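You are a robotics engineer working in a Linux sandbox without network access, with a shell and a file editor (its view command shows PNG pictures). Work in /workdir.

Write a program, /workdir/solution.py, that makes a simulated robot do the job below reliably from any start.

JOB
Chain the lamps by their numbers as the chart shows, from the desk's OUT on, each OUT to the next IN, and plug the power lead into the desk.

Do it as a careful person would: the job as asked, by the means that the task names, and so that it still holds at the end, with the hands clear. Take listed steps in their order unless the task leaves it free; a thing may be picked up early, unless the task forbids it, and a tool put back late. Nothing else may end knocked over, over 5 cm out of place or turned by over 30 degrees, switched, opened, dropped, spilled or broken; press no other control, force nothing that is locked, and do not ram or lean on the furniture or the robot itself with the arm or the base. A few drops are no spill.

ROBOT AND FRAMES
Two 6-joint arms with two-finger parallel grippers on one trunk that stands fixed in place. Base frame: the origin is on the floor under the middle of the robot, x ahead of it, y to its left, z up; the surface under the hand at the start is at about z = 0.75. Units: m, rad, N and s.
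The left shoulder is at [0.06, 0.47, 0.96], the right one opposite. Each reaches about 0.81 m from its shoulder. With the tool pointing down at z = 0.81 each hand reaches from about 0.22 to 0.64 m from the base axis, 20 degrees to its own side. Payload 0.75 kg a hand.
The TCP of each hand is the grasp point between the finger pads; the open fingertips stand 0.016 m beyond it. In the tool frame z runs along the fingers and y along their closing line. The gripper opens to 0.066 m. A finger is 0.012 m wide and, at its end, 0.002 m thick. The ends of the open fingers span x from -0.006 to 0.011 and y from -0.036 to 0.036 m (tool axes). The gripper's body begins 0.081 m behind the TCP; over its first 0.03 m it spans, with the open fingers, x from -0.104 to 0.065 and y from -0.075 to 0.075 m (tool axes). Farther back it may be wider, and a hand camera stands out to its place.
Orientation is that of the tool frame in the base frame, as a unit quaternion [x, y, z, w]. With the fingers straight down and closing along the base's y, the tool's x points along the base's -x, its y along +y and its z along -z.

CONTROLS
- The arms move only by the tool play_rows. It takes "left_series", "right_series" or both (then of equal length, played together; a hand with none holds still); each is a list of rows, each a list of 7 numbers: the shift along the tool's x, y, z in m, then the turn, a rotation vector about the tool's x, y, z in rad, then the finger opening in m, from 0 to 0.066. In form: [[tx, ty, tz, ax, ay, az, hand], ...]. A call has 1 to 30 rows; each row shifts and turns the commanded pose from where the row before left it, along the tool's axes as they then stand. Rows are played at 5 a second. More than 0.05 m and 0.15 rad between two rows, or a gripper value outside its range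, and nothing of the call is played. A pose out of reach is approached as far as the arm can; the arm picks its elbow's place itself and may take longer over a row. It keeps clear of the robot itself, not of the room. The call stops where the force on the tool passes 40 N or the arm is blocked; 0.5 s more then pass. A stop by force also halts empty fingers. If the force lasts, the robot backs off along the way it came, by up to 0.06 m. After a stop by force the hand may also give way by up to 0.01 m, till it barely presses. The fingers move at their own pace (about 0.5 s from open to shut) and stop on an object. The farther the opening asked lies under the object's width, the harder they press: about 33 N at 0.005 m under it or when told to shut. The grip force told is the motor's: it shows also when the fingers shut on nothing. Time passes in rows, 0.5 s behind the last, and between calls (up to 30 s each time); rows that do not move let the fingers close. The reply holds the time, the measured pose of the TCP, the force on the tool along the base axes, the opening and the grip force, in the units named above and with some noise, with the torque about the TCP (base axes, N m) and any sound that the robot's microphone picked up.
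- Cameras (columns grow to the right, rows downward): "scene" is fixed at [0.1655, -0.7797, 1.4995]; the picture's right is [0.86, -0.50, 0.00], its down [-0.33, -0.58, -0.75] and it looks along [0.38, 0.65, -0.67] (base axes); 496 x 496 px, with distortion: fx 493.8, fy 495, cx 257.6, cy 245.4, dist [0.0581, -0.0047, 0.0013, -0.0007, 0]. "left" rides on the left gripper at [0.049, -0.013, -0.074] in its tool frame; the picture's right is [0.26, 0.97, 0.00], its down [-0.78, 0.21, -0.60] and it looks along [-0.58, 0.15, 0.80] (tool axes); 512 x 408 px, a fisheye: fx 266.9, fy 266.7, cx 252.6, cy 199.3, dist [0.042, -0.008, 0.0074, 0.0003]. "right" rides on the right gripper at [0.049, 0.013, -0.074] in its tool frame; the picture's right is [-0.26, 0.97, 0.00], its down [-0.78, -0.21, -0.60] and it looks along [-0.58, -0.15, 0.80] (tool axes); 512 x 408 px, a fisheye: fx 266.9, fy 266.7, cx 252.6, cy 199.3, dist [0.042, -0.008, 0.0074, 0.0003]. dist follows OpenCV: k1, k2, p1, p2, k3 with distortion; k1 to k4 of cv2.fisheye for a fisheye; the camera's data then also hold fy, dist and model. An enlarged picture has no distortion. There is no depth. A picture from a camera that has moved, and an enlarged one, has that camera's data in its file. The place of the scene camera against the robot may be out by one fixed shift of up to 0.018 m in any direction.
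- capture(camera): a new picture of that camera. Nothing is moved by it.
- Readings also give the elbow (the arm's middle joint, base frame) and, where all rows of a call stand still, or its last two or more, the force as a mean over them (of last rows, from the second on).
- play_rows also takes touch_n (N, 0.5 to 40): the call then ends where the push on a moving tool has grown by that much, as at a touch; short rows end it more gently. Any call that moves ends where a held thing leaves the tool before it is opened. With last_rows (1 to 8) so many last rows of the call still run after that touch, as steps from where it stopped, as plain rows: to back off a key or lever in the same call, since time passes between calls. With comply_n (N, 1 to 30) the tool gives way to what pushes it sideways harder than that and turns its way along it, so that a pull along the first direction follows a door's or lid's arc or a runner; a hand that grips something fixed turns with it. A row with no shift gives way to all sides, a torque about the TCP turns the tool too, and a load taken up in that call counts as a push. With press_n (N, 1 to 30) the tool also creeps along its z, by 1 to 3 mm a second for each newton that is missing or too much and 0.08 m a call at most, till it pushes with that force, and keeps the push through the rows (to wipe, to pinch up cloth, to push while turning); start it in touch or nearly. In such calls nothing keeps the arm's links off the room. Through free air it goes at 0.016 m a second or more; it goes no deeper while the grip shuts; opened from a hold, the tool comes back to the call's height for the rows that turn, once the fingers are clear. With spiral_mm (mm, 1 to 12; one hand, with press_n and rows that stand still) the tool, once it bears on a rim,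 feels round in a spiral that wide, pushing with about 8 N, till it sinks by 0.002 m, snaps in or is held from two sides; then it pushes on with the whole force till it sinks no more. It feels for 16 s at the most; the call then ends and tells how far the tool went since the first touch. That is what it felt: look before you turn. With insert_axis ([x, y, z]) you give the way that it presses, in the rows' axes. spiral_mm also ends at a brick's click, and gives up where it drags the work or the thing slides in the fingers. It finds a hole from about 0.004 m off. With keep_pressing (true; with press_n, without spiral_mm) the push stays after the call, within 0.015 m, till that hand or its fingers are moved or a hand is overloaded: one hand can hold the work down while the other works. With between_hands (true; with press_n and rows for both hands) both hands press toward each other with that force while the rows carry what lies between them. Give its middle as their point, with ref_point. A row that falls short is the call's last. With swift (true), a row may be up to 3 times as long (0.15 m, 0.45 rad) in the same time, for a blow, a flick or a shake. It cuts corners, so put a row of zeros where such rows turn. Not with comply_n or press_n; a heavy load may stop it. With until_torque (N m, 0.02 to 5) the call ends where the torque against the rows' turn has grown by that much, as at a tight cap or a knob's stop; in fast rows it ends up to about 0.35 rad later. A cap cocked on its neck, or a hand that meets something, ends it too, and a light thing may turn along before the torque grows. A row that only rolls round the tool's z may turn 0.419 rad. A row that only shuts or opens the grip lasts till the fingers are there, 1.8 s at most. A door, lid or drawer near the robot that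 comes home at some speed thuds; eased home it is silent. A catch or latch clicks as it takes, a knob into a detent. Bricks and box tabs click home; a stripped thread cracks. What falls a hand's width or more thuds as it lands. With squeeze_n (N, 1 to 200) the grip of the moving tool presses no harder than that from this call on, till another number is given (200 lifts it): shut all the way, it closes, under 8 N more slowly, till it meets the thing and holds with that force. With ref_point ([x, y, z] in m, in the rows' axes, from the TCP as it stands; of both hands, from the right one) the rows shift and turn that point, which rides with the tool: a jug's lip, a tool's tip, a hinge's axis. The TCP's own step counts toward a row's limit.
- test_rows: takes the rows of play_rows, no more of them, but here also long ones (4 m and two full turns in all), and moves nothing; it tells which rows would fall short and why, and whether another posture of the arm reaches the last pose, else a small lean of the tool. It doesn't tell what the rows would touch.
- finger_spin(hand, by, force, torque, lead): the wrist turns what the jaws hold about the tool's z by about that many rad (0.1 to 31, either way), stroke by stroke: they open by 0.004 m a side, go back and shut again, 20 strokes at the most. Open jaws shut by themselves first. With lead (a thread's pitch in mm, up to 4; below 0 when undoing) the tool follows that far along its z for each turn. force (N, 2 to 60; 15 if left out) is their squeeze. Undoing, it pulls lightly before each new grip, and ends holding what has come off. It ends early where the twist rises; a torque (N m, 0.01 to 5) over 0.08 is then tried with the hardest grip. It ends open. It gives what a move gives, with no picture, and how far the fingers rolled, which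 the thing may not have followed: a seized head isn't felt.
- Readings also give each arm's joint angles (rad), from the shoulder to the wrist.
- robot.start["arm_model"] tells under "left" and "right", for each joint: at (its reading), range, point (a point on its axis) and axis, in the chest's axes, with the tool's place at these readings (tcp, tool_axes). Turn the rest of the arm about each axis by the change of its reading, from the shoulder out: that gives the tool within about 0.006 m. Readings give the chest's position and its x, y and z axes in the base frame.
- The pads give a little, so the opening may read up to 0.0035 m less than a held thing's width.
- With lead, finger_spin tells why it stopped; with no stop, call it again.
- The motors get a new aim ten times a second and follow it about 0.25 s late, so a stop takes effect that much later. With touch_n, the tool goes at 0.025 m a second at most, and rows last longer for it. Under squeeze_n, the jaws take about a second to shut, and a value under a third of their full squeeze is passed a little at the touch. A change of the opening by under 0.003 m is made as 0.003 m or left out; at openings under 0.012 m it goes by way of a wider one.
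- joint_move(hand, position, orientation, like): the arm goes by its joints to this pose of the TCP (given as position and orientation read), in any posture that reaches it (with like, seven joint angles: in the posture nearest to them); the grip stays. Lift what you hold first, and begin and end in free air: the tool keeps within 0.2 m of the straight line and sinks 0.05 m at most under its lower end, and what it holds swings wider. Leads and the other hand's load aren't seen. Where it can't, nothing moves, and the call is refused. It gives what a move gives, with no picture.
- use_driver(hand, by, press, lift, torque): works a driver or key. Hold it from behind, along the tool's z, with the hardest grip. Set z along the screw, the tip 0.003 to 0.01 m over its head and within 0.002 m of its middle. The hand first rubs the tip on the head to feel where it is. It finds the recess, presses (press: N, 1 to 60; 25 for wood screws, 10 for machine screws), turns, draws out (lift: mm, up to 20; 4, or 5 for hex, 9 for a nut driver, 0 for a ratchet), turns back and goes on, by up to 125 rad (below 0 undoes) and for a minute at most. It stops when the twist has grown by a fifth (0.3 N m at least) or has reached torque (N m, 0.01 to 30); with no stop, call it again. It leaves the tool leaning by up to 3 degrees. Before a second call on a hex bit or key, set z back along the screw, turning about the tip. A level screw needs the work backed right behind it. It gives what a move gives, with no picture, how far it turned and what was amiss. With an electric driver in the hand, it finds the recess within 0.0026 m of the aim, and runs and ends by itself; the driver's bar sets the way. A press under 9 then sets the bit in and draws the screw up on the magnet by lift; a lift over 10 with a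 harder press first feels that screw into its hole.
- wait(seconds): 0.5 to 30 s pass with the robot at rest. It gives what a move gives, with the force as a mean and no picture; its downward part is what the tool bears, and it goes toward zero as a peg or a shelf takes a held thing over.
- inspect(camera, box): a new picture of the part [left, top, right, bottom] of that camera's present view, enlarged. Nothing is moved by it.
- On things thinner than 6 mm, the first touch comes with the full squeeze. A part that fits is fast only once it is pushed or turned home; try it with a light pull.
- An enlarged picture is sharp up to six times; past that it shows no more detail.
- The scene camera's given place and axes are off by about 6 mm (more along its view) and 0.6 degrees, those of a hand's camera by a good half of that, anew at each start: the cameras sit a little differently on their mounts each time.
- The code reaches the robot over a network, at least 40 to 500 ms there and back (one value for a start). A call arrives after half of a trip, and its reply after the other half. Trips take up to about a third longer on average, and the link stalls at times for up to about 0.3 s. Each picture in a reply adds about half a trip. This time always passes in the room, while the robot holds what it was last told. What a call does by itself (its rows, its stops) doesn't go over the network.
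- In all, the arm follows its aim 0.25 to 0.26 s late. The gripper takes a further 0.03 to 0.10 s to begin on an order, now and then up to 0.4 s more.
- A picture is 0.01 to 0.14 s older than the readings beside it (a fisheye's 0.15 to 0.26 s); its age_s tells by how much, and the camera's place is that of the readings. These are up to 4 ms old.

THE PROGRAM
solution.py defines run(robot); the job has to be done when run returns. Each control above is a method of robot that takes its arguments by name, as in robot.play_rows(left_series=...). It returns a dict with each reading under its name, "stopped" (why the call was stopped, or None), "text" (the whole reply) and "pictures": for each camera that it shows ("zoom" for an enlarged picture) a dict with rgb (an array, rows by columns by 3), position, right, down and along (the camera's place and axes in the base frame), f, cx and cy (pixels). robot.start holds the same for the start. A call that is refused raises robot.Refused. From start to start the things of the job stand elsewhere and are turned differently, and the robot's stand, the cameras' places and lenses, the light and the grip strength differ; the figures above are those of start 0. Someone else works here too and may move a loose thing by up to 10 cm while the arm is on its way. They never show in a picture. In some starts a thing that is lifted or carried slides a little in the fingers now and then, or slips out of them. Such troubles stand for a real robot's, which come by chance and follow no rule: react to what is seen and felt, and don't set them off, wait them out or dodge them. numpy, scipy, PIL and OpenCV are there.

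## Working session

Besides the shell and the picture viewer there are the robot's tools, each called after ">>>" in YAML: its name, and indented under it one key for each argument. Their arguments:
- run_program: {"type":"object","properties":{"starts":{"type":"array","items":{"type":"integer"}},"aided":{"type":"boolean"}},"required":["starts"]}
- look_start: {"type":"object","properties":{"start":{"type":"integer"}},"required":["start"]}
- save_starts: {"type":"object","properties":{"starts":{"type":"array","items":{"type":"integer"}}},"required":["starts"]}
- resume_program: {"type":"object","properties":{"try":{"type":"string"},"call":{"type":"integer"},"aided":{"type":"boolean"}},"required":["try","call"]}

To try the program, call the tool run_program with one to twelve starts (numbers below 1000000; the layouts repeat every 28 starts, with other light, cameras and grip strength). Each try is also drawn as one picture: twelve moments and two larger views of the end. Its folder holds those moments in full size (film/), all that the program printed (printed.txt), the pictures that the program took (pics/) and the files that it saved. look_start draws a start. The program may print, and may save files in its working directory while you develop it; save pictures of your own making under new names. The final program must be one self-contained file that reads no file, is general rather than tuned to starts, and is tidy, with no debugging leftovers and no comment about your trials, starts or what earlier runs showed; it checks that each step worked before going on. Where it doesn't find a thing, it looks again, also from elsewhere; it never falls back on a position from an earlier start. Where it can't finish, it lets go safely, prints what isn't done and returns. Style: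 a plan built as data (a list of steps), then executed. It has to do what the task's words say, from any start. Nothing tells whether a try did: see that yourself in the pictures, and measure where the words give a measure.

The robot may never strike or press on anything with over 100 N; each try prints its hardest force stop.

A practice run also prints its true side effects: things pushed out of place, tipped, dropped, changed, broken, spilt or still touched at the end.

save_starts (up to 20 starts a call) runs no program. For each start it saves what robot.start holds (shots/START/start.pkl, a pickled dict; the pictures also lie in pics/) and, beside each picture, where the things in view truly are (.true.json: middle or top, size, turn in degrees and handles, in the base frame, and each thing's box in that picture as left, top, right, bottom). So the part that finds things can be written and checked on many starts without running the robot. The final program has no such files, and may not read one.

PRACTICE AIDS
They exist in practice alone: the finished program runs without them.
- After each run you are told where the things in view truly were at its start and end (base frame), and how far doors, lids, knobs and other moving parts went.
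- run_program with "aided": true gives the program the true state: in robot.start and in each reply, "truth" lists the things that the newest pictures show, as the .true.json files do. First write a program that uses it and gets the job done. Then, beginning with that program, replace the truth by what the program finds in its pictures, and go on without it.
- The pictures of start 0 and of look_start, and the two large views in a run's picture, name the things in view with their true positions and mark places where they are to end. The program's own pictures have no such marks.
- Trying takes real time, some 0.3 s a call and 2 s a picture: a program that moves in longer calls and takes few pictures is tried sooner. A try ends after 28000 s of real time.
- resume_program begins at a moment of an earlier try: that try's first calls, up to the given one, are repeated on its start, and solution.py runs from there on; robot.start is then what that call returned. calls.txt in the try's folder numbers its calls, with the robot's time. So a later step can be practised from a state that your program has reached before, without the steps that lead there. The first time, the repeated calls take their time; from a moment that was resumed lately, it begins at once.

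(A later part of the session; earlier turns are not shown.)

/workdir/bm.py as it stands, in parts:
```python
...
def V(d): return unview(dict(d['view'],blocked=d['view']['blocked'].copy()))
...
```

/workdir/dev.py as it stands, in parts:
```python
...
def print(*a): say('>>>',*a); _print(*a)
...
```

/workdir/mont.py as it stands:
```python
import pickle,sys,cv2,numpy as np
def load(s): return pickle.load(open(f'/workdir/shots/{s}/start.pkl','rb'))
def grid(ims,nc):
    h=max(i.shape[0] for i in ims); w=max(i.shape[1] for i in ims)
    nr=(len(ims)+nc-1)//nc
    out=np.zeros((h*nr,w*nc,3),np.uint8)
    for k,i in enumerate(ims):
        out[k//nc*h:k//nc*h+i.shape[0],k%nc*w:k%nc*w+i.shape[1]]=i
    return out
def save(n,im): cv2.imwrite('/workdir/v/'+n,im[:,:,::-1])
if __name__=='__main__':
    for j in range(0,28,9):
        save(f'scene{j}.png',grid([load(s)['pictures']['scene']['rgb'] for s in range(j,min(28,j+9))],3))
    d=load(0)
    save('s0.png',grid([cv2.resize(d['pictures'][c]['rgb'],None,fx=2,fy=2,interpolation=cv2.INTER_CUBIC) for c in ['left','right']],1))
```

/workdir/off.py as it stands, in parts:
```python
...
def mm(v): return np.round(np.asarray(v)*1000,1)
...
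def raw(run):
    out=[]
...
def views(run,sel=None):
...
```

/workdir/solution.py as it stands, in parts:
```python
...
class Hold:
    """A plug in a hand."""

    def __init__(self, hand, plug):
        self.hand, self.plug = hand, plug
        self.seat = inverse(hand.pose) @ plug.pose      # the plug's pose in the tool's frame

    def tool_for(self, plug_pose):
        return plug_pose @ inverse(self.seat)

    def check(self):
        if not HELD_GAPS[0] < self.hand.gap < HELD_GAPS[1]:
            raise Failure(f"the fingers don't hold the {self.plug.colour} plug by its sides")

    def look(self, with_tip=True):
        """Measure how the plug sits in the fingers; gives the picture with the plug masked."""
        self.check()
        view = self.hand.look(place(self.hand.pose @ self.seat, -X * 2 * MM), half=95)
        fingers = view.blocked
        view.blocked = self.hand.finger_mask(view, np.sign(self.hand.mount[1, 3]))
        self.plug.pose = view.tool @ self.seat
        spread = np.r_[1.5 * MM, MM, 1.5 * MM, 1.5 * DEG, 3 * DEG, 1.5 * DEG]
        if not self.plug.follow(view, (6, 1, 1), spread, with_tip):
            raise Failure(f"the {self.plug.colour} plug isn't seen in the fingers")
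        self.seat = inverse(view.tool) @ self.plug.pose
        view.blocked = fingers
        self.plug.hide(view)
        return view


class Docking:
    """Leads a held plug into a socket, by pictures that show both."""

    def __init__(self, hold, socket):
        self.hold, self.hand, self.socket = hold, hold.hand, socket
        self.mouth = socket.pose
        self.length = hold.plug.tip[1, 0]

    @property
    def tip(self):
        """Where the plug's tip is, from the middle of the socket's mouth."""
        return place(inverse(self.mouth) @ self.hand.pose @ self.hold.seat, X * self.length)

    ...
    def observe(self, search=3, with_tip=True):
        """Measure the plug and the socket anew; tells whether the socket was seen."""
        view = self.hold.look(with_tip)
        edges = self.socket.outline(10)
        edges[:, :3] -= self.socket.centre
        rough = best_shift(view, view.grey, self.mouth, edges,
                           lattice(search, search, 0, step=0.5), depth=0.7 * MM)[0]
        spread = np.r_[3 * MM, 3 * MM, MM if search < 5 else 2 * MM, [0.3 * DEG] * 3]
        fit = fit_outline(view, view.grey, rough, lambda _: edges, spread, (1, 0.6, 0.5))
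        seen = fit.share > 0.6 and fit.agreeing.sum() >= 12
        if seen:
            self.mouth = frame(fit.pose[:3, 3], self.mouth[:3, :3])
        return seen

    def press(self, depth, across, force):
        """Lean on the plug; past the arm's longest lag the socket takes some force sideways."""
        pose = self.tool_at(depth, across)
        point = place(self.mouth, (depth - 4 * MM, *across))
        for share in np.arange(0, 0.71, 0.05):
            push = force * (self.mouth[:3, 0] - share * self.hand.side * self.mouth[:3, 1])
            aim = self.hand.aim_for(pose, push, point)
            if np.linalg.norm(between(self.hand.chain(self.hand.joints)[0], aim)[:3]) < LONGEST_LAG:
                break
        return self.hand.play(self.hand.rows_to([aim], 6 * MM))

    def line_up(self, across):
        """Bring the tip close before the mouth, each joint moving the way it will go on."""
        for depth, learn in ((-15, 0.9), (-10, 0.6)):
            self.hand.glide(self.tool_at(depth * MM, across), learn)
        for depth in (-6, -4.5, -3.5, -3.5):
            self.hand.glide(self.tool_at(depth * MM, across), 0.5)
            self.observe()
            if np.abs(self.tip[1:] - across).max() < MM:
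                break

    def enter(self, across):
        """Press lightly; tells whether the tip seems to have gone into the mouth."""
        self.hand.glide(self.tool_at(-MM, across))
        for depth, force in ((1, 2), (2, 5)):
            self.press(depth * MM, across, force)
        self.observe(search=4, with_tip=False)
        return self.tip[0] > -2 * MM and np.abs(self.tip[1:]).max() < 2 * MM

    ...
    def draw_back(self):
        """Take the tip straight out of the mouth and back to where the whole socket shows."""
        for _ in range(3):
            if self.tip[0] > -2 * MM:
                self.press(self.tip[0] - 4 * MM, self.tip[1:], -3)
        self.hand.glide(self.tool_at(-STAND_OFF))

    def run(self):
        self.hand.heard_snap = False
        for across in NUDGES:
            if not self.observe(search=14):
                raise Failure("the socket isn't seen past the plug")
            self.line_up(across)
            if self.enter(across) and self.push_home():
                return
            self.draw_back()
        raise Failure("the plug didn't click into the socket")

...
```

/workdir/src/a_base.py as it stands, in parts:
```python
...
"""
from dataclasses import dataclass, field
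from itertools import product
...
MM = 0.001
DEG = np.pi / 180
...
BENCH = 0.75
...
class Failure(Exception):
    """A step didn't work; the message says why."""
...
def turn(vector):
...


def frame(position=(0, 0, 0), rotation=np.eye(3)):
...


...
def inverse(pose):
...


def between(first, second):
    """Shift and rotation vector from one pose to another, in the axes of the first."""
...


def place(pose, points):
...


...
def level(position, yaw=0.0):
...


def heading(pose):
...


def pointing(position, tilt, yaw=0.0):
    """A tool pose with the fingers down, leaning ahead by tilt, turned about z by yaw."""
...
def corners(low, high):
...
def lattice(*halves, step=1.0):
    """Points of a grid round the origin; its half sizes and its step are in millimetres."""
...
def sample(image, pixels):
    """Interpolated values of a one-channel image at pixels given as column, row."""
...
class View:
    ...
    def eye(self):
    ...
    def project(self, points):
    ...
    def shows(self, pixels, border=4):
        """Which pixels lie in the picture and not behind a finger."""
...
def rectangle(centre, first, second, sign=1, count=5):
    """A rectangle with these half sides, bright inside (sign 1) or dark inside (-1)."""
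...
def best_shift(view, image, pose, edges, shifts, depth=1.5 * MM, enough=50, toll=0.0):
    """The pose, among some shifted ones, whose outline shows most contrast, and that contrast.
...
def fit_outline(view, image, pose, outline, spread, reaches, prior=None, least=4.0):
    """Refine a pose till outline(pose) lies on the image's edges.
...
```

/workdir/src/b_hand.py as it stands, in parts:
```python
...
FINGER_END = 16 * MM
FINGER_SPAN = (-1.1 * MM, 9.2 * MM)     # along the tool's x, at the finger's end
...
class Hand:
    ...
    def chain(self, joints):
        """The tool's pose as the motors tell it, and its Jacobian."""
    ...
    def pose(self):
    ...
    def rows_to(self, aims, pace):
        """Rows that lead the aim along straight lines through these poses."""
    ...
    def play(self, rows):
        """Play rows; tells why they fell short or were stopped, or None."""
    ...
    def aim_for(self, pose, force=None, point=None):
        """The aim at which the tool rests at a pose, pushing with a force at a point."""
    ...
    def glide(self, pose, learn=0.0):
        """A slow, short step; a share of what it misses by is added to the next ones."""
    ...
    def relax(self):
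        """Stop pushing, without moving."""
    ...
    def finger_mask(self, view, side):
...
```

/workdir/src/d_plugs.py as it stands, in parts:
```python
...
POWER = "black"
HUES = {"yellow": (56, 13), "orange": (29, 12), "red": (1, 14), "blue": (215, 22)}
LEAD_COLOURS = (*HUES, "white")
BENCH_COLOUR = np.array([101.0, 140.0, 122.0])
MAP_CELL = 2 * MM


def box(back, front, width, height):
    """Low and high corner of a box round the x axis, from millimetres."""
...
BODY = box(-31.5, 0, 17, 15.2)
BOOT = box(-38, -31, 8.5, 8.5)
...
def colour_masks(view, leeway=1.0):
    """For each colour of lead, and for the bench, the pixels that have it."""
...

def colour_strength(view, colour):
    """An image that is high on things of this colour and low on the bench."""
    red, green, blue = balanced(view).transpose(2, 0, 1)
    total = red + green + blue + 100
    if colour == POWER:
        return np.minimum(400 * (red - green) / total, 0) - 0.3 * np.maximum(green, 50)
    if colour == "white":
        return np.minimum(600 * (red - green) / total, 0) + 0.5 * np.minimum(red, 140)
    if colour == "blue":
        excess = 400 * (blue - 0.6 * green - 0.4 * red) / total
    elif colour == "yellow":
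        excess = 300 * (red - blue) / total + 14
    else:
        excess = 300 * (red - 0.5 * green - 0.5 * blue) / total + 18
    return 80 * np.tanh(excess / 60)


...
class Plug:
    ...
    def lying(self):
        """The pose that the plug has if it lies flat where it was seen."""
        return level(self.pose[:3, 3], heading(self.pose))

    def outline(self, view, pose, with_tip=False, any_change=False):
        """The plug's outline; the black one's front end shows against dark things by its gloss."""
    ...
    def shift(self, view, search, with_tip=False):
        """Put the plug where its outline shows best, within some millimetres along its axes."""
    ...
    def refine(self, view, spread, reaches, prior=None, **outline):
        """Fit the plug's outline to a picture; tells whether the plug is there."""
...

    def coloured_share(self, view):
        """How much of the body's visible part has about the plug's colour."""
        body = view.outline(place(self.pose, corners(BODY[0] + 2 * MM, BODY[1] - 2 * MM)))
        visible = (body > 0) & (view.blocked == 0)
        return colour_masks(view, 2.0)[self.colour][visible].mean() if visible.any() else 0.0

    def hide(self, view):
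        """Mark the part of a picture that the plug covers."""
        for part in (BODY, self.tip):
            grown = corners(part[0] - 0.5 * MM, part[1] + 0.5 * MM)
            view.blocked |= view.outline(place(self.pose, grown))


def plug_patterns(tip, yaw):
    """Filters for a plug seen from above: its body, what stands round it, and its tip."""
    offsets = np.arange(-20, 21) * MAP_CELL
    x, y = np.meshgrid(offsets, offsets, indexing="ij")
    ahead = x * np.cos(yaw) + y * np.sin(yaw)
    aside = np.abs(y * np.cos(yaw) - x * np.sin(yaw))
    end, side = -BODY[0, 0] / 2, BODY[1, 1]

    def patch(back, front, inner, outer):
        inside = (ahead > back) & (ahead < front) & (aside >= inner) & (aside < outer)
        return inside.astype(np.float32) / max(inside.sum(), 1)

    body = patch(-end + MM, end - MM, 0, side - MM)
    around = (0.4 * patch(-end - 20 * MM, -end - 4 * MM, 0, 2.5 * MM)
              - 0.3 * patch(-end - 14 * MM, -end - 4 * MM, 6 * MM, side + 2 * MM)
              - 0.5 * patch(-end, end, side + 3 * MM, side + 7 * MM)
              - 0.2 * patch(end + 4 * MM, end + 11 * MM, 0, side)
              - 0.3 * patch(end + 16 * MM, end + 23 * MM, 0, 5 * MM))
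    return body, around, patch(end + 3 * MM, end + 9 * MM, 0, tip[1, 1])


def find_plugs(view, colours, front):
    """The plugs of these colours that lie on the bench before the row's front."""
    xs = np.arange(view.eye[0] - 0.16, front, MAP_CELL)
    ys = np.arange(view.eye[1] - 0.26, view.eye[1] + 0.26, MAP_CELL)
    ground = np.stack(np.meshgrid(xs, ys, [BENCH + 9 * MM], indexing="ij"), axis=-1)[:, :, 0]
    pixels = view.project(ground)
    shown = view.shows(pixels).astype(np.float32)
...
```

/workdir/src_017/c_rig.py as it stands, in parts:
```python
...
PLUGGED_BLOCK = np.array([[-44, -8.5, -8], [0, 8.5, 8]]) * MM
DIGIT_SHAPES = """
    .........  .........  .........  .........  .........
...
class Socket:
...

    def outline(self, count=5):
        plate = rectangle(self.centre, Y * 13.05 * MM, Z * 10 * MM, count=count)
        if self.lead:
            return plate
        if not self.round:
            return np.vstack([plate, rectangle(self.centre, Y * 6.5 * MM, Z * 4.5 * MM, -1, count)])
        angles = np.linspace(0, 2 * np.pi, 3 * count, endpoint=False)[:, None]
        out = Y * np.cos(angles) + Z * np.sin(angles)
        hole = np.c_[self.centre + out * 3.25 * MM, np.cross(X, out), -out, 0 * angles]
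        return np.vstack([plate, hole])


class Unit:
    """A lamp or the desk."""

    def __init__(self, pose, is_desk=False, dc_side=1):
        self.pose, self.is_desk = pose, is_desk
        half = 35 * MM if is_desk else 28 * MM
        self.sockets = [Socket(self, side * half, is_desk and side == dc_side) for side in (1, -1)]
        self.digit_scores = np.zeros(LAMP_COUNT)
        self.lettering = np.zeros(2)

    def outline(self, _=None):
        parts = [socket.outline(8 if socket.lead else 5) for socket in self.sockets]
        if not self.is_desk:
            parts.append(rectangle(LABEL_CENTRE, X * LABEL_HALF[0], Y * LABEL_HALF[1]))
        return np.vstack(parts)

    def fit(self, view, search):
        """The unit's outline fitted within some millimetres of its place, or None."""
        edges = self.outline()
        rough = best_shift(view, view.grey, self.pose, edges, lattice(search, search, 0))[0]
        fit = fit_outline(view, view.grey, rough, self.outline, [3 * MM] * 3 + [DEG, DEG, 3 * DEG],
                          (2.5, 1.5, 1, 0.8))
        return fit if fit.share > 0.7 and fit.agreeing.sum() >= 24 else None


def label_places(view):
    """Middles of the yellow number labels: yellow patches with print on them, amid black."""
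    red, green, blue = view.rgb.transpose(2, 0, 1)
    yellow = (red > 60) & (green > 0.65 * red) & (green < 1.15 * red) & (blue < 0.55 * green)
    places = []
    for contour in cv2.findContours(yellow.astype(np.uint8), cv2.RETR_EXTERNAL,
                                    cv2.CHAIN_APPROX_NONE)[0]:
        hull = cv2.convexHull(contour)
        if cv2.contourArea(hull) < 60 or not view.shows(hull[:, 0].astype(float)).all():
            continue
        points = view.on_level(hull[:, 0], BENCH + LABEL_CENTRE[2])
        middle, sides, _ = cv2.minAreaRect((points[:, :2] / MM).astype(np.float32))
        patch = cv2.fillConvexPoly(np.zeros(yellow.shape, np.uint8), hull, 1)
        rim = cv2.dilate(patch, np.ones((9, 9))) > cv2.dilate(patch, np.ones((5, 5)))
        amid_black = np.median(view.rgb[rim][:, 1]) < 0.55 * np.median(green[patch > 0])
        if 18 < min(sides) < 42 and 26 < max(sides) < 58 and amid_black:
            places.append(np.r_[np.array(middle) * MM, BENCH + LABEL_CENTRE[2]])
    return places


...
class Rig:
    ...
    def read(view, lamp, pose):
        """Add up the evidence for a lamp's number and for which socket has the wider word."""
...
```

```bash
cd /workdir && python3 - <<'E'
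s=open('src/d_plugs.py').read()
a=s.index('    def coloured_share')
s=s[:a]+'''    def coloured_share(self, view):
        """How much of the body's visible part has about the plug's colour."""
        body = view.outline(place(self.pose, corners(BODY[0] + 2 * MM, BODY[1] - 2 * MM)))
        visible = (body > 0) & (view.blocked == 0)
        return colour_masks(view, 2.0)[self.colour][visible].mean() if visible.any() else 0.0

    def follow(self, view, search):
        """Find the lying plug again within some millimetres; tells whether it is there."""
        view.blocked |= other_cords(view, self.colour, HUES)
        start = self.pose
        for rise, spread in ((0, LYING_SPREAD), (6, 2 * LYING_SPREAD)):
            self.pose = start
            self.shift(view, (search, search, rise))
            if self.refine(view, spread, (2.5, 1.5, 1, 0.6)):
                return True
        return False

    def hide(self, view):
        """Mark the part of a picture that the plug covers."""
        for part in (BODY, self.tip):
            grown = corners(part[0] - 0.5 * MM, part[1] + 0.5 * MM)
            view.blocked |= view.outline(place(self.pose, grown))


class Overview:
    """A map of the bench before the row, from a picture that looks down on it."""

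    CELL = 2 * MM

    def __init__(self, view, front):
        self.view = view
        self.corner = np.array([front - 180 * self.CELL, view.eye[1] - 150 * self.CELL, 0])
        self.ground = self.corner + np.dstack([*np.mgrid[:180, :300] * self.CELL,
                                               np.full((180, 300), BENCH + 9 * MM)])
        pixels = view.project(self.ground)
        self.shown = view.shows(pixels).astype(np.float32)
        self.layers = {name: sample(mask.astype(np.float32), pixels) * self.shown
                       for name, mask in colour_masks(view).items()}
        bench = cv2.erode((self.layers["bench"] > 0.5).astype(np.uint8), np.ones((5, 5)))
        if bench.any():
            cv2.fillConvexPoly(bench, cv2.convexHull(cv2.findNonZero(bench)), 1)
        self.on_bench = bench > 0

    def at(self, layer, points):
        return sample(layer, (points - self.corner)[..., 1::-1] / self.CELL)

    def likeness(self, colour, filled, middles, yaws):
        """How much like a plug it looks at each of these places, for each of these headings."""
        own = self.layers[colour]
        turns = np.array([turn(Z * yaw) for yaw in yaws])

        def patch(layer, aheads, asides):
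            points = np.array(list(product(aheads, asides, [0]))) * MM - BODY.mean(axis=0)
            return self.at(layer, middles[:, None, None] + points @ turns.transpose(0, 2, 1))

        length, width, fan = range(-29, -2, 5), (-6, -2, 2, 6), range(-8, 9, 2)
        body = patch(filled, length, width).mean(axis=2)
        score = (body - 0.5 * patch(own, length, (-13, 13)).mean(axis=2)
                 + 0.2 * patch(filled, (-35, -38), (-2, 2)).mean(axis=2)
                 - 0.3 * patch(own, (-38, -42), (-8, 8)).mean(axis=2)
                 + 0.3 * patch(own, (-48,), fan).max(axis=2)
                 - 0.3 * patch(own, (18,), fan).max(axis=2)
                 - 0.2 * patch(own, (5, 8), (-7, 7)).mean(axis=2)
                 - 0.2 * patch(self.layers["bench"], (3, 6), (-1, 1)).mean(axis=2))
        return score * (body > 0.65) * (patch(own, length, width).mean(axis=2) > 0.4)

    def plugs(self, colour):
        """The loose plugs of a colour, the clearest first."""
        own = self.layers[colour]
        others = np.max([self.layers[other] for other in LEAD_COLOURS if other != colour], axis=0)
        filled = np.maximum(own, 0.8 * others)
        middles = self.ground[(cv2.blur(filled, (5, 5)) > 0.7) & (cv2.blur(own, (9, 9)) > 0.35)
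                              & self.on_bench & (cv2.blur(own, (21, 21)) < 0.7)]
        if not len(middles):
            return []
        yaws = np.arange(-180, 180, 10) * DEG
        scores = self.likeness(colour, filled, middles, yaws)
        view = copy(self.view)
        view.blocked = view.blocked | other_cords(view, colour, HUES)
        plugs = []
        for _ in range(3):
            index, which = np.unravel_index(scores.argmax(), scores.shape)
            if scores[index, which] < 0.8:
                break
            middle = level((*middles[index, :2], BENCH + BODY[1, 2]), yaws[which])
            plug = Plug(colour, middle @ frame(-BODY.mean(axis=0)))
            plug.refine(view, np.r_[4 * MM, 4 * MM, MM, 2 * DEG, 2 * DEG, 8 * DEG], (3, 2, 1.5))
            if plug.quality > 0.45:
                plugs.append(plug)
            local = np.abs(place(inverse(middle), middles))
            scores[(local[:, 0] < 28 * MM) & (local[:, 1] < 13 * MM)] = 0
        return sorted(plugs, key=lambda plug: -plug.quality)

    def clutter(self, plug):
        """A layer of all that lies on the bench but this plug and the end of its cord."""
        view = copy(self.view)
        view.blocked = np.zeros_like(view.blocked)
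        for low, high in (BODY, plug.tip, BOOT, box(-75, -38, 22, 8)):
            view.blocked |= view.outline(place(plug.pose, corners(low - 1.5 * MM, high + 1.5 * MM)))
        bare = (self.layers["bench"] < 0.5) & (self.shown > 0)
        other = np.max([layer for colour, layer in self.layers.items()
                        if colour not in (plug.colour, "bench", "white", POWER)], axis=0) > 0.5
        return (other | bare & view.shows(view.project(self.ground))).astype(np.float32)
'''
s=s.replace("MAP_CELL = 2 * MM\n","LYING_SPREAD = np.r_[3 * MM, 3 * MM, 2.5 * MM, 4 * DEG, 4 * DEG, 6 * DEG]\n")
s=s.replace('''def colour_strength''','''def other_cords(view, colour, among):
    """Mask of what has one of some colours, other than this one, over at least a cord's width."""
    masks = colour_masks(view)
    width = int(np.clip(view.focal[0] / 130, 2, 6))
    found = np.zeros(view.grey.shape, np.uint8)
    for other in set(among) - {colour}:
        found |= cv2.erode(masks[other].astype(np.uint8), np.ones((width, width)))
    return cv2.dilate(found, np.ones((2 * width, 2 * width)))


def colour_strength''')
s=s.replace('''        """The pose that the plug has if it lies flat where it was seen."""
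        return level(self.pose[:3, 3], heading(self.pose))
''','''        """The plug's pose on the bench: level, unless it is clearly propped up."""
        middle = np.r_[self.middle[:2], max(self.middle[2], BENCH + BODY[1, 2])]
        pitch = -self.pose[2, 0] if abs(self.pose[2, 0]) > 5 * DEG else 0
        return (level(middle, heading(self.pose)) @ frame(rotation=turn(Y * pitch))
                @ frame(-BODY.mean(axis=0)))
''')
open('src/d_plugs.py','w').write(s)
s=open('src/a_base.py').read()
s=s.replace("from dataclasses import dataclass, field","from copy import copy\nfrom dataclasses import dataclass, field, replace")
open('src/a_base.py','w').write(s)
E
cat > e12.py <<'E'
from off import *
import time
for run in sys.argv[1:]:
  L=raw(run); front=None
  for l in open(f'runs/{run}/trace.txt'):
    w=l.split()
    if len(w)>3 and w[2] in('False','True'): front=min(front or 9,float(w[3])/1000)
  ims=[]
  for k,v in enumerate(views(run,'overlook')):
    if 'find_leads' not in v.who: continue
    t=time.time(); o=Overview(v,front); P=[p for c in(*LEAD_COLOURS,POWER) for p in o.plugs(c)]
    print(run[-1],v.n,'%.1fs'%(time.time()-t),' '.join('%s(%d,%d,%d,%.2f)'%(p.colour[:3],*mm(p.pose[:2,3]),heading(p.pose)/DEG,p.quality) for p in P))
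E
python3 e12.py 017_start0 017_start1 017_start4 017_start8
```

```text
0 29 0.5s ora(399,-383,9,0.92) ora(409,-437,11,0.88) whi(383,-167,6,0.98)
0 31 0.9s ora(400,-382,9,0.74) ora(409,-437,10,0.50) red(459,-18,-11,0.89) red(449,-72,-8,0.73) blu(352,-243,-19,0.83) blu(303,-285,160,0.46) whi(376,-111,6,0.90) whi(383,-167,6,0.78)
0 33 0.7s ora(398,-384,6,0.51) ora(401,-429,95,0.45) red(447,-73,-11,0.84) red(458,-18,-11,0.79) blu(333,-296,-19,0.97) blu(351,-243,-19,0.93) whi(376,-112,6,0.83) whi(383,-168,6,0.81)
0 35 0.8s red(458,-18,-12,0.90) red(448,-72,-9,0.88) whi(383,-167,5,0.99) whi(380,-111,6,0.55) bla(461,244,6,0.72)
0 38 0.5s yel(397,137,-6,0.82) yel(403,191,-8,0.72) red(450,-80,-7,0.83) whi(377,-121,5,0.87)
0 40 0.5s yel(404,193,0,0.67) yel(399,135,-5,0.54) red(464,-31,-11,0.85) bla(463,238,3,0.75)
1 29 0.5s ora(431,-352,-9,0.74) ora(422,-407,-9,0.69) blu(463,-253,8,0.93) blu(455,-198,8,0.88)
1 31 0.6s ora(423,-406,-7,0.84) ora(431,-350,-7,0.75) blu(454,-196,8,0.97) blu(463,-252,7,0.96) whi(462,-139,15,0.94) whi(448,-84,15,0.85)
1 33 0.8s ora(429,-353,-11,0.50) red(508,27,-7,0.74) blu(463,-253,8,1.00) blu(455,-198,8,0.93) whi(448,-87,14,0.85) whi(463,-141,13,0.55)
1 35 0.7s yel(442,152,17,0.57) ora(424,-342,82,0.47) red(506,-29,-9,0.89) blu(455,-197,8,0.97) whi(448,-87,15,0.71) whi(467,-139,15,0.56)
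1 38 0.6s yel(440,152,17,0.86) yel(424,206,16,0.74) red(500,-28,-7,0.69) whi(462,-141,15,0.98) whi(447,-87,15,0.87) bla(496,212,0,0.84)
1 40 0.7s yel(441,154,18,0.74) yel(424,207,18,0.73) red(505,-27,-7,0.95) red(513,28,-5,0.85) bla(496,213,0,0.96)
4 29 0.5s ora(466,-325,-27,0.82) ora(441,-375,-27,0.79) blu(515,-194,-2,0.65) whi(476,-147,-23,0.92)
4 31 0.6s ora(466,-324,-24,0.89) ora(441,-374,-25,0.77) red(485,18,-19,0.93) blu(518,-250,-2,0.70) whi(497,-96,-23,0.77) whi(478,-149,-22,0.62)
4 33 0.9s ora(467,-325,-28,0.80) red(484,18,-19,0.96) red(504,70,-20,0.96) blu(523,-195,-4,0.90) whi(497,-96,-22,0.86) whi(477,-148,-22,0.66)
4 36 0.9s yel(503,177,-11,0.54) yel(511,233,-10,0.54) red(504,71,-21,0.92) red(484,18,-21,0.82) blu(522,-196,-6,0.79) whi(497,-96,-22,0.81) whi(475,-149,-24,0.64) bla(526,303,0,0.56)
4 38 0.5s yel(502,177,-12,0.76) yel(511,232,-12,0.66) red(502,70,-21,0.93) red(483,18,-20,0.81) whi(497,-98,-24,0.67)
4 40 0.4s yel(509,233,-7,0.73) yel(503,177,-3,0.67) red(504,68,-17,0.93) bla(523,300,-1,0.93)
8 29 0.5s ora(398,-380,21,0.83) ora(419,-435,16,0.45) blu(497,-320,13,0.97) blu(483,-266,13,0.97) whi(516,-168,20,0.46)
8 31 0.6s ora(405,-383,20,0.80) ora(426,-435,21,0.57) red(509,-46,29,0.96) blu(491,-267,12,0.93) blu(506,-321,14,0.82) whi(505,-117,14,0.71)
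8 33 0.7s yel(475,49,11,0.90) yel(463,102,12,0.81) red(482,2,29,0.81) blu(491,-267,15,0.88) whi(505,-117,13,0.80) whi(523,-171,13,0.61)
8 35 0.7s yel(473,54,8,0.86) yel(461,108,8,0.86) red(480,6,29,0.86) red(508,-42,30,0.79) whi(517,-172,13,0.87) bla(492,197,-4,0.75)
8 38 0.4s yel(468,63,14,0.68) yel(457,117,7,0.47) red(499,-38,30,0.74) red(475,13,28,0.72) bla(487,208,-4,0.95)
8 40 0.4s red(470,15,27,0.60) bla(481,213,-6,0.97)
```

```bash
cd /workdir && python3 - <<'E'
s=open('src/c_rig.py').read()
a=s.index('    def outline(self, count=5):'); b=s.index('class Unit:')
s=s[:a]+'''    def hole(self, count=5):
        if not self.round:
            return rectangle(self.centre, Y * 6.5 * MM, Z * 4.5 * MM, -1, count)
        angles = np.linspace(0, 2 * np.pi, 3 * count, endpoint=False)[:, None]
        out = Y * np.cos(angles) + Z * np.sin(angles)
        return np.c_[self.centre + out * 3.25 * MM, np.cross(X, out), -out, 0 * angles]

    def outline(self, count=5):
        plate = rectangle(self.centre, Y * 13.05 * MM, Z * 10 * MM, count=count)
        return plate if self.lead else np.vstack([plate, self.hole(count)])

    def looks_empty(self, view):
        return best_shift(view, view.grey, self.unit.pose, self.hole(), lattice(1, 1, 0),
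                          depth=MM, enough=30)[1] > 0.7

    def intrusion(self, poses):
        """How far plugs at these poses reach into the lane that this socket's plug and cord need."""
        spine = np.array([[8 * MM, 0, 0, 1], [-12 * MM, 0, 0, 1], [-30 * MM, 0, 0, 1]]).T
        local = inverse(self.pose) @ poses @ spine
        inside = np.minimum(LANE_LENGTH + local[..., 0, :], LANE_HALF - np.abs(local[..., 1, :]))
        return np.maximum(inside.max(axis=-1), 0)


'''+s[b:]
s=s.replace('''DIGIT_SHAPES = """''','''LANE_LENGTH, LANE_HALF = 85 * MM, 25 * MM
DIGIT_SHAPES = """''')
a=s.index('    def fit(self, view, search):'); b=s.index('def label_places')
s=s[:a]+'''    def fit(self, view, search, yaws=(0,)):
        """The unit's outline fitted within some millimetres of its place, or None."""
        edges, shifts = self.outline(), lattice(search, search, 0, step=1 if search < 15 else 2)
        rough = max((best_shift(view, view.grey, self.pose @ level((0, 0, 0), yaw), edges, shifts)
                     for yaw in yaws), key=lambda found: found[1])[0]
        fit = fit_outline(view, view.grey, rough, self.outline, [3 * MM] * 3 + [DEG, DEG, 3 * DEG],
                          (2.5, 1.5, 1, 0.8))
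        return fit if fit.share > 0.7 and fit.agreeing.sum() >= 24 else None

    def follow(self, view):
        """Find the unit again where it may have slid to; gives its pose as seen, or None."""
        fit = self.fit(view, 10) or self.fit(view, 36, np.arange(-24, 25, 4) * DEG)
        if fit:
            self.pose = level((*fit.pose[:2, 3], BENCH), heading(fit.pose))
        return fit and fit.pose


'''+s[b:]
open('src/c_rig.py','w').write(s)
E
cat > src/e_dock.py <<'E'

# ---------------------------------------------------------------- holding a plug and pushing it home

# What the fingers read when shut on a plug: least, most if it lies on its side, most.
HELD_GAPS = (13.0 * MM, 14.9 * MM, 17.5 * MM)
HELD_SPREAD = np.r_[2.5 * MM, MM, 2.5 * MM, 1.5 * DEG, 4 * DEG, 1.5 * DEG]
STAND_OFF = 30 * MM
LONGEST_LAG = 74 * MM       # the arm counts as blocked when its aim leads by more
PUSHES = (8, 10, 12, 14, 16, 19, 22, 25, 28, 31, 34)
HARDEST_READING = 35        # the robot backs off by itself a little above this force
NUDGES = np.array([(0, 0), (0, 0), (0, 0.9), (0, -0.9), (0.8, 0), (-0.8, 0), (0, 1.8),
                   (0, -1.8)]) * MM


@dataclass(frozen=True)
class Grasp:
    """How a hand takes a plug by its sides."""
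    hand: Hand
    tilt: float                 # how far the fingers lean towards the plug's tip
    skew: float = 0.0           # a turn against the plug, which the shutting fingers take out
    along: float = -17 * MM     # where on the body the fingers end
    snug: bool = False          # less open and higher up, to miss cords beside the plug

    @property
    def opening(self):
        return (25 + 14 * abs(np.sin(self.skew)) if self.snug else 34) * MM

    @property
    def pose(self):
        """The tool's pose in the plug's frame."""
        height = ((-1.0 if self.snug else -4.8) + 5.15 * np.sin(self.tilt)) * MM
        return (pointing((self.along, 0, height), self.tilt, self.skew)
                @ frame((-np.mean(FINGER_SPAN), 0, -FINGER_END)))

    @property
    def shut(self):
        """The grasp once the fingers have turned the plug their way."""
        return replace(self, skew=np.pi * round(self.skew / np.pi))


class Hold:
    """A plug in a hand."""

    def __init__(self, grasp, plug):
        self.grasp, self.hand, self.plug = grasp.shut, grasp.hand, plug
        pinched = place(inverse(self.hand.pose) @ plug.pose, X * grasp.along) * (1, 0, 1)
        # The plug's pose in the tool's frame.
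        self.seat = frame(pinched, self.grasp.pose[:3, :3].T) @ frame(-X * grasp.along)
        self.covered = False
        self.check()

    @property
    def pose(self):
        return self.hand.pose @ self.seat

    @property
    def on_its_side(self):
        return self.hand.gap < HELD_GAPS[1]

    def tool_for(self, plug_pose):
        return plug_pose @ inverse(self.seat)

    def check(self):
        if not HELD_GAPS[0] < self.hand.gap < HELD_GAPS[2]:
            raise Failure(f"the fingers don't hold the {self.plug.colour} plug by its sides")

    def fit(self, view, search, with_tip):
        plug = self.plug
        plug.pose = view.tool @ self.seat
        if plug.colour == POWER:
            plug.shift(view, search, with_tip)
            return plug.refine(view, HELD_SPREAD * 0.6, (1.5, 1, 0.6, 0.5), with_tip=with_tip)
        plug.shift(view, search)
        rough = plug.pose
        plug.refine(view, HELD_SPREAD, (1.5, 1))
        return plug.refine(view, HELD_SPREAD, (0.8, 0.5, 0.4), rough, with_tip=with_tip,
                           any_change=True)

    def look(self, with_tip=True):
        """Measure how the plug sits in the fingers; gives the picture with the plug masked."""
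        self.check()
        plug = self.plug
        view = self.hand.look(place(self.pose, -X * 2 * MM), half=95)
        fingers = view.blocked
        if plug.colour != POWER:    # a coloured plug stands out against the farther finger
            view.blocked = self.hand.finger_mask(view, np.sign(self.hand.mount[1, 3]))
        view.blocked = view.blocked | other_cords(view, plug.colour, HUES)
        seen = self.fit(view, (6, 1, 1), with_tip)
        if not seen or plug.quality < 0.7:
            plug.pose = view.tool @ self.seat
            self.seat = inverse(view.tool) @ plug.search_slid(view, self.grasp.along)
            seen = self.fit(view, (2, 1, 1), with_tip)
        if not seen:
            raise Failure(f"the {plug.colour} plug isn't seen in the fingers")
        self.seat = inverse(view.tool) @ plug.pose
        self.covered = plug.is_covered(view, self.grasp.along - 4 * MM)
        view.blocked = fingers
        plug.hide(view)
        return view


class Docking:
    """Leads a held plug into a socket, by pictures that show both."""

    def __init__(self, hold, socket):
        self.hold, self.hand, self.socket = hold, hold.hand, socket
        self.mouth = socket.pose
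        self.length = hold.plug.tip[1, 0]
        self.hand.heard_snap = False

    @property
    def tip(self):
        """Where the plug's tip is, from the middle of the socket's mouth."""
        return place(inverse(self.mouth) @ self.hold.pose, X * self.length)

    def tool_at(self, depth, across=(0, 0)):
        return self.hold.tool_for(self.mouth @ frame((depth - self.length, *across)))

    def observe(self, search=3, with_tip=True):
        """Measure the plug and the socket anew; tells whether the socket was seen."""
        view = self.hold.look(with_tip)
        view.blocked |= other_cords(view, None, HUES)
        edges = self.socket.outline(10)
        edges[:, :3] -= self.socket.centre
        rough = best_shift(view, view.grey, self.mouth, edges,
                           lattice(search, search, 0, step=0.5), depth=0.7 * MM)[0]
        spread = np.r_[3 * MM, 3 * MM, MM if search < 5 else 2 * MM, [0.3 * DEG] * 3]
        fit = fit_outline(view, view.grey, rough, lambda _: edges, spread, (1, 0.6, 0.5))
        seen = fit.share > 0.6 and fit.agreeing.sum() >= 12
        if seen:
            self.mouth = frame(fit.pose[:3, 3], self.mouth[:3, :3])
        return seen

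    def press(self, depth, across, force):
        """Lean on the plug; past the arm's longest lag the socket takes some force sideways."""
        pose = self.tool_at(depth, across)
        point = place(self.mouth, (depth - 4 * MM, *across))
        for share in np.arange(0, 0.71, 0.05):
            push = force * (self.mouth[:3, 0] - share * self.hand.side * self.mouth[:3, 1])
            aim = self.hand.aim_for(pose, push, point)
            lag = between(self.hand.chain(self.hand.joints)[0], aim)[:3]
            if np.linalg.norm(lag) < LONGEST_LAG:
                break
        return self.hand.play(self.hand.rows_to([aim], 6 * MM))

    def line_up(self, across):
        """Bring the tip close before the mouth, each joint moving the way it will go on."""
        for depth, learn in ((-15, 0.9), (-10, 0.6)):
            self.hand.glide(self.tool_at(depth * MM, across), learn)
        for depth in (-6, -4.5, -3.5, -3.5):
            self.hand.glide(self.tool_at(depth * MM, across), 0.5)
            self.observe(with_tip=not self.socket.round)
            if np.abs(self.tip[1:] - across).max() < MM:
                break

    def enter(self, across):
        """Press lightly; tells whether the tip seems to have gone into the mouth."""
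        self.hand.glide(self.tool_at(-MM, across))
        for depth, force in ((1, 2), (2, 5)):
            self.press(depth * MM, across, force)
        self.observe(search=4, with_tip=False)
        return self.tip[0] > -2 * MM and np.abs(self.tip[1:]).max() < 2 * MM

    def push_home(self):
        """Push harder and harder; tells whether the plug is home. The unit may slide meanwhile."""
        for force in PUSHES:
            stopped = self.press(self.tip[0] + 2 * MM, self.tip[1:], force)
            if self.hand.heard_snap or stopped or np.linalg.norm(self.hand.force) > HARDEST_READING:
                break
        self.hand.relax()
        if self.hand.heard_snap:
            self.mouth = self.mouth @ frame((self.tip[0] - self.length, self.tip[1], 0))
        elif not self.observe(search=6, with_tip=False):
            depth = np.clip(self.tip[0], 0, self.length / 2)
            self.mouth = self.mouth @ frame((self.tip[0] - depth, self.tip[1], 0))
        self.socket.unit.pose[:2, 3] += (self.mouth - self.socket.pose)[:2, 3]
        return self.tip[0] > self.length - MM

    def draw_back(self):
        """Take the tip straight out of the mouth and back to where the whole socket shows."""
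        for _ in range(3):
            if self.tip[0] > -2 * MM:
                self.press(self.tip[0] - 4 * MM, self.tip[1:], -3)
        self.hand.glide(self.tool_at(-STAND_OFF))

    def run(self):
        self.hand.glide(self.tool_at(-STAND_OFF))
        for across in NUDGES:
            if not self.observe(search=14):
                raise Failure("the socket isn't seen past the plug")
            self.line_up(across)
            if self.enter(across) and self.push_home():
                return
            self.draw_back()
        raise Failure("the plug didn't click into the socket")
E
python3 - <<'E'
s=open('/workdir/src/d_plugs.py').read()
s=s.replace('''    def hide(self, view):''','''    def search_slid(self, view, pivot):
        """The pose that shows best if the plug has slid and pitched between the fingers."""
        image, edges = colour_strength(view, self.colour), self.outline(view, self.pose)
        shifts = lattice(10.5, 0, 6, step=1.5) @ self.pose[:3, :3].T
        poses = [self.pose @ frame(X * pivot, turn(Y * pitch)) @ frame(-X * pivot)
                 for pitch in np.arange(-24, 25, 6) * DEG]
        return max((best_shift(view, image, pose, edges, shifts, depth=MM, toll=0.005)
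                    for pose in poses), key=lambda found: found[1])[0]

    def is_covered(self, view, rear):
        """Whether another lead's cord lies on the plug's top, ahead of some place on it."""
        top = corners((rear, -6.5 * MM, BODY[1, 2]), (-MM, 6.5 * MM, BODY[1, 2]))
        others = other_cords(view, self.colour, HUES if self.colour == POWER else LEAD_COLOURS)
        return others[view.outline(place(self.pose, top)) > 0].mean() > 0.12

    def hide(self, view):''')
open('/workdir/src/d_plugs.py','w').write(s)
E
cat > e13.py <<'E'
from bm import *
for name,S in(('lying',lying),('held',held)):
  for c in(*LEAD_COLOURS,POWER):
    R=[]
    for d in S:
        if d['colour']!=c: continue
        v=V(d); p=Plug(c,d['pose']); m=other_cords(v,c,HUES); px=v.project(place(p.pose,p.outline(v,p.pose)[:,:3]))
        top = corners((-21*MM, -6.5 * MM, BODY[1, 2]), (-MM, 6.5 * MM, BODY[1, 2]))
        o=other_cords(v,c,HUES if c==POWER else LEAD_COLOURS)[v.outline(place(p.pose, top)) > 0].mean()
        R.append((sample(m,px).mean(),o))
        if o>.05 or R[-1][0]>.15: print('   ',d['run'],d['n'],c,np.round(R[-1],2))
    print(name,c,np.mean(R,0),np.max(R,0))
E
python3 e13.py
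```

```text
lying yellow [0.   0.01] [0.   0.03]
lying orange [0.   0.01] [0.   0.01]
lying red [0.   0.01] [0.   0.04]
lying blue [0.   0.01] [0.   0.03]
    017_start8 249 white [0.15 0.25]
    017_start8 271 white [0.19 0.32]
    017_start8 278 white [0.22 0.39]
    017_start8 282 white [0.28 0.52]
lying white [0.08 0.1 ] [0.28 0.52]
lying black [0. 0.] [0. 0.]
    017_start0 62 yellow [0.24 0.  ]
    017_start0 99 yellow [0.33 0.  ]
    017_start8 68 yellow [0.25 0.  ]
    017_start8 105 yellow [0.25 0.  ]
held yellow [0.04 0.01] [0.33 0.04]
held orange [0.   0.01] [0.   0.02]
held red [0. 0.] [0.03 0.04]
    017_start4 305 blue [0.  0.4]
    017_start4 308 blue [0.   0.42]
held blue [0.   0.04] [0.   0.42]
    017_start4 272 white [0.21 0.  ]
held white [0.02 0.  ] [0.21 0.  ]
held black [0. 0.] [0. 0.]
```

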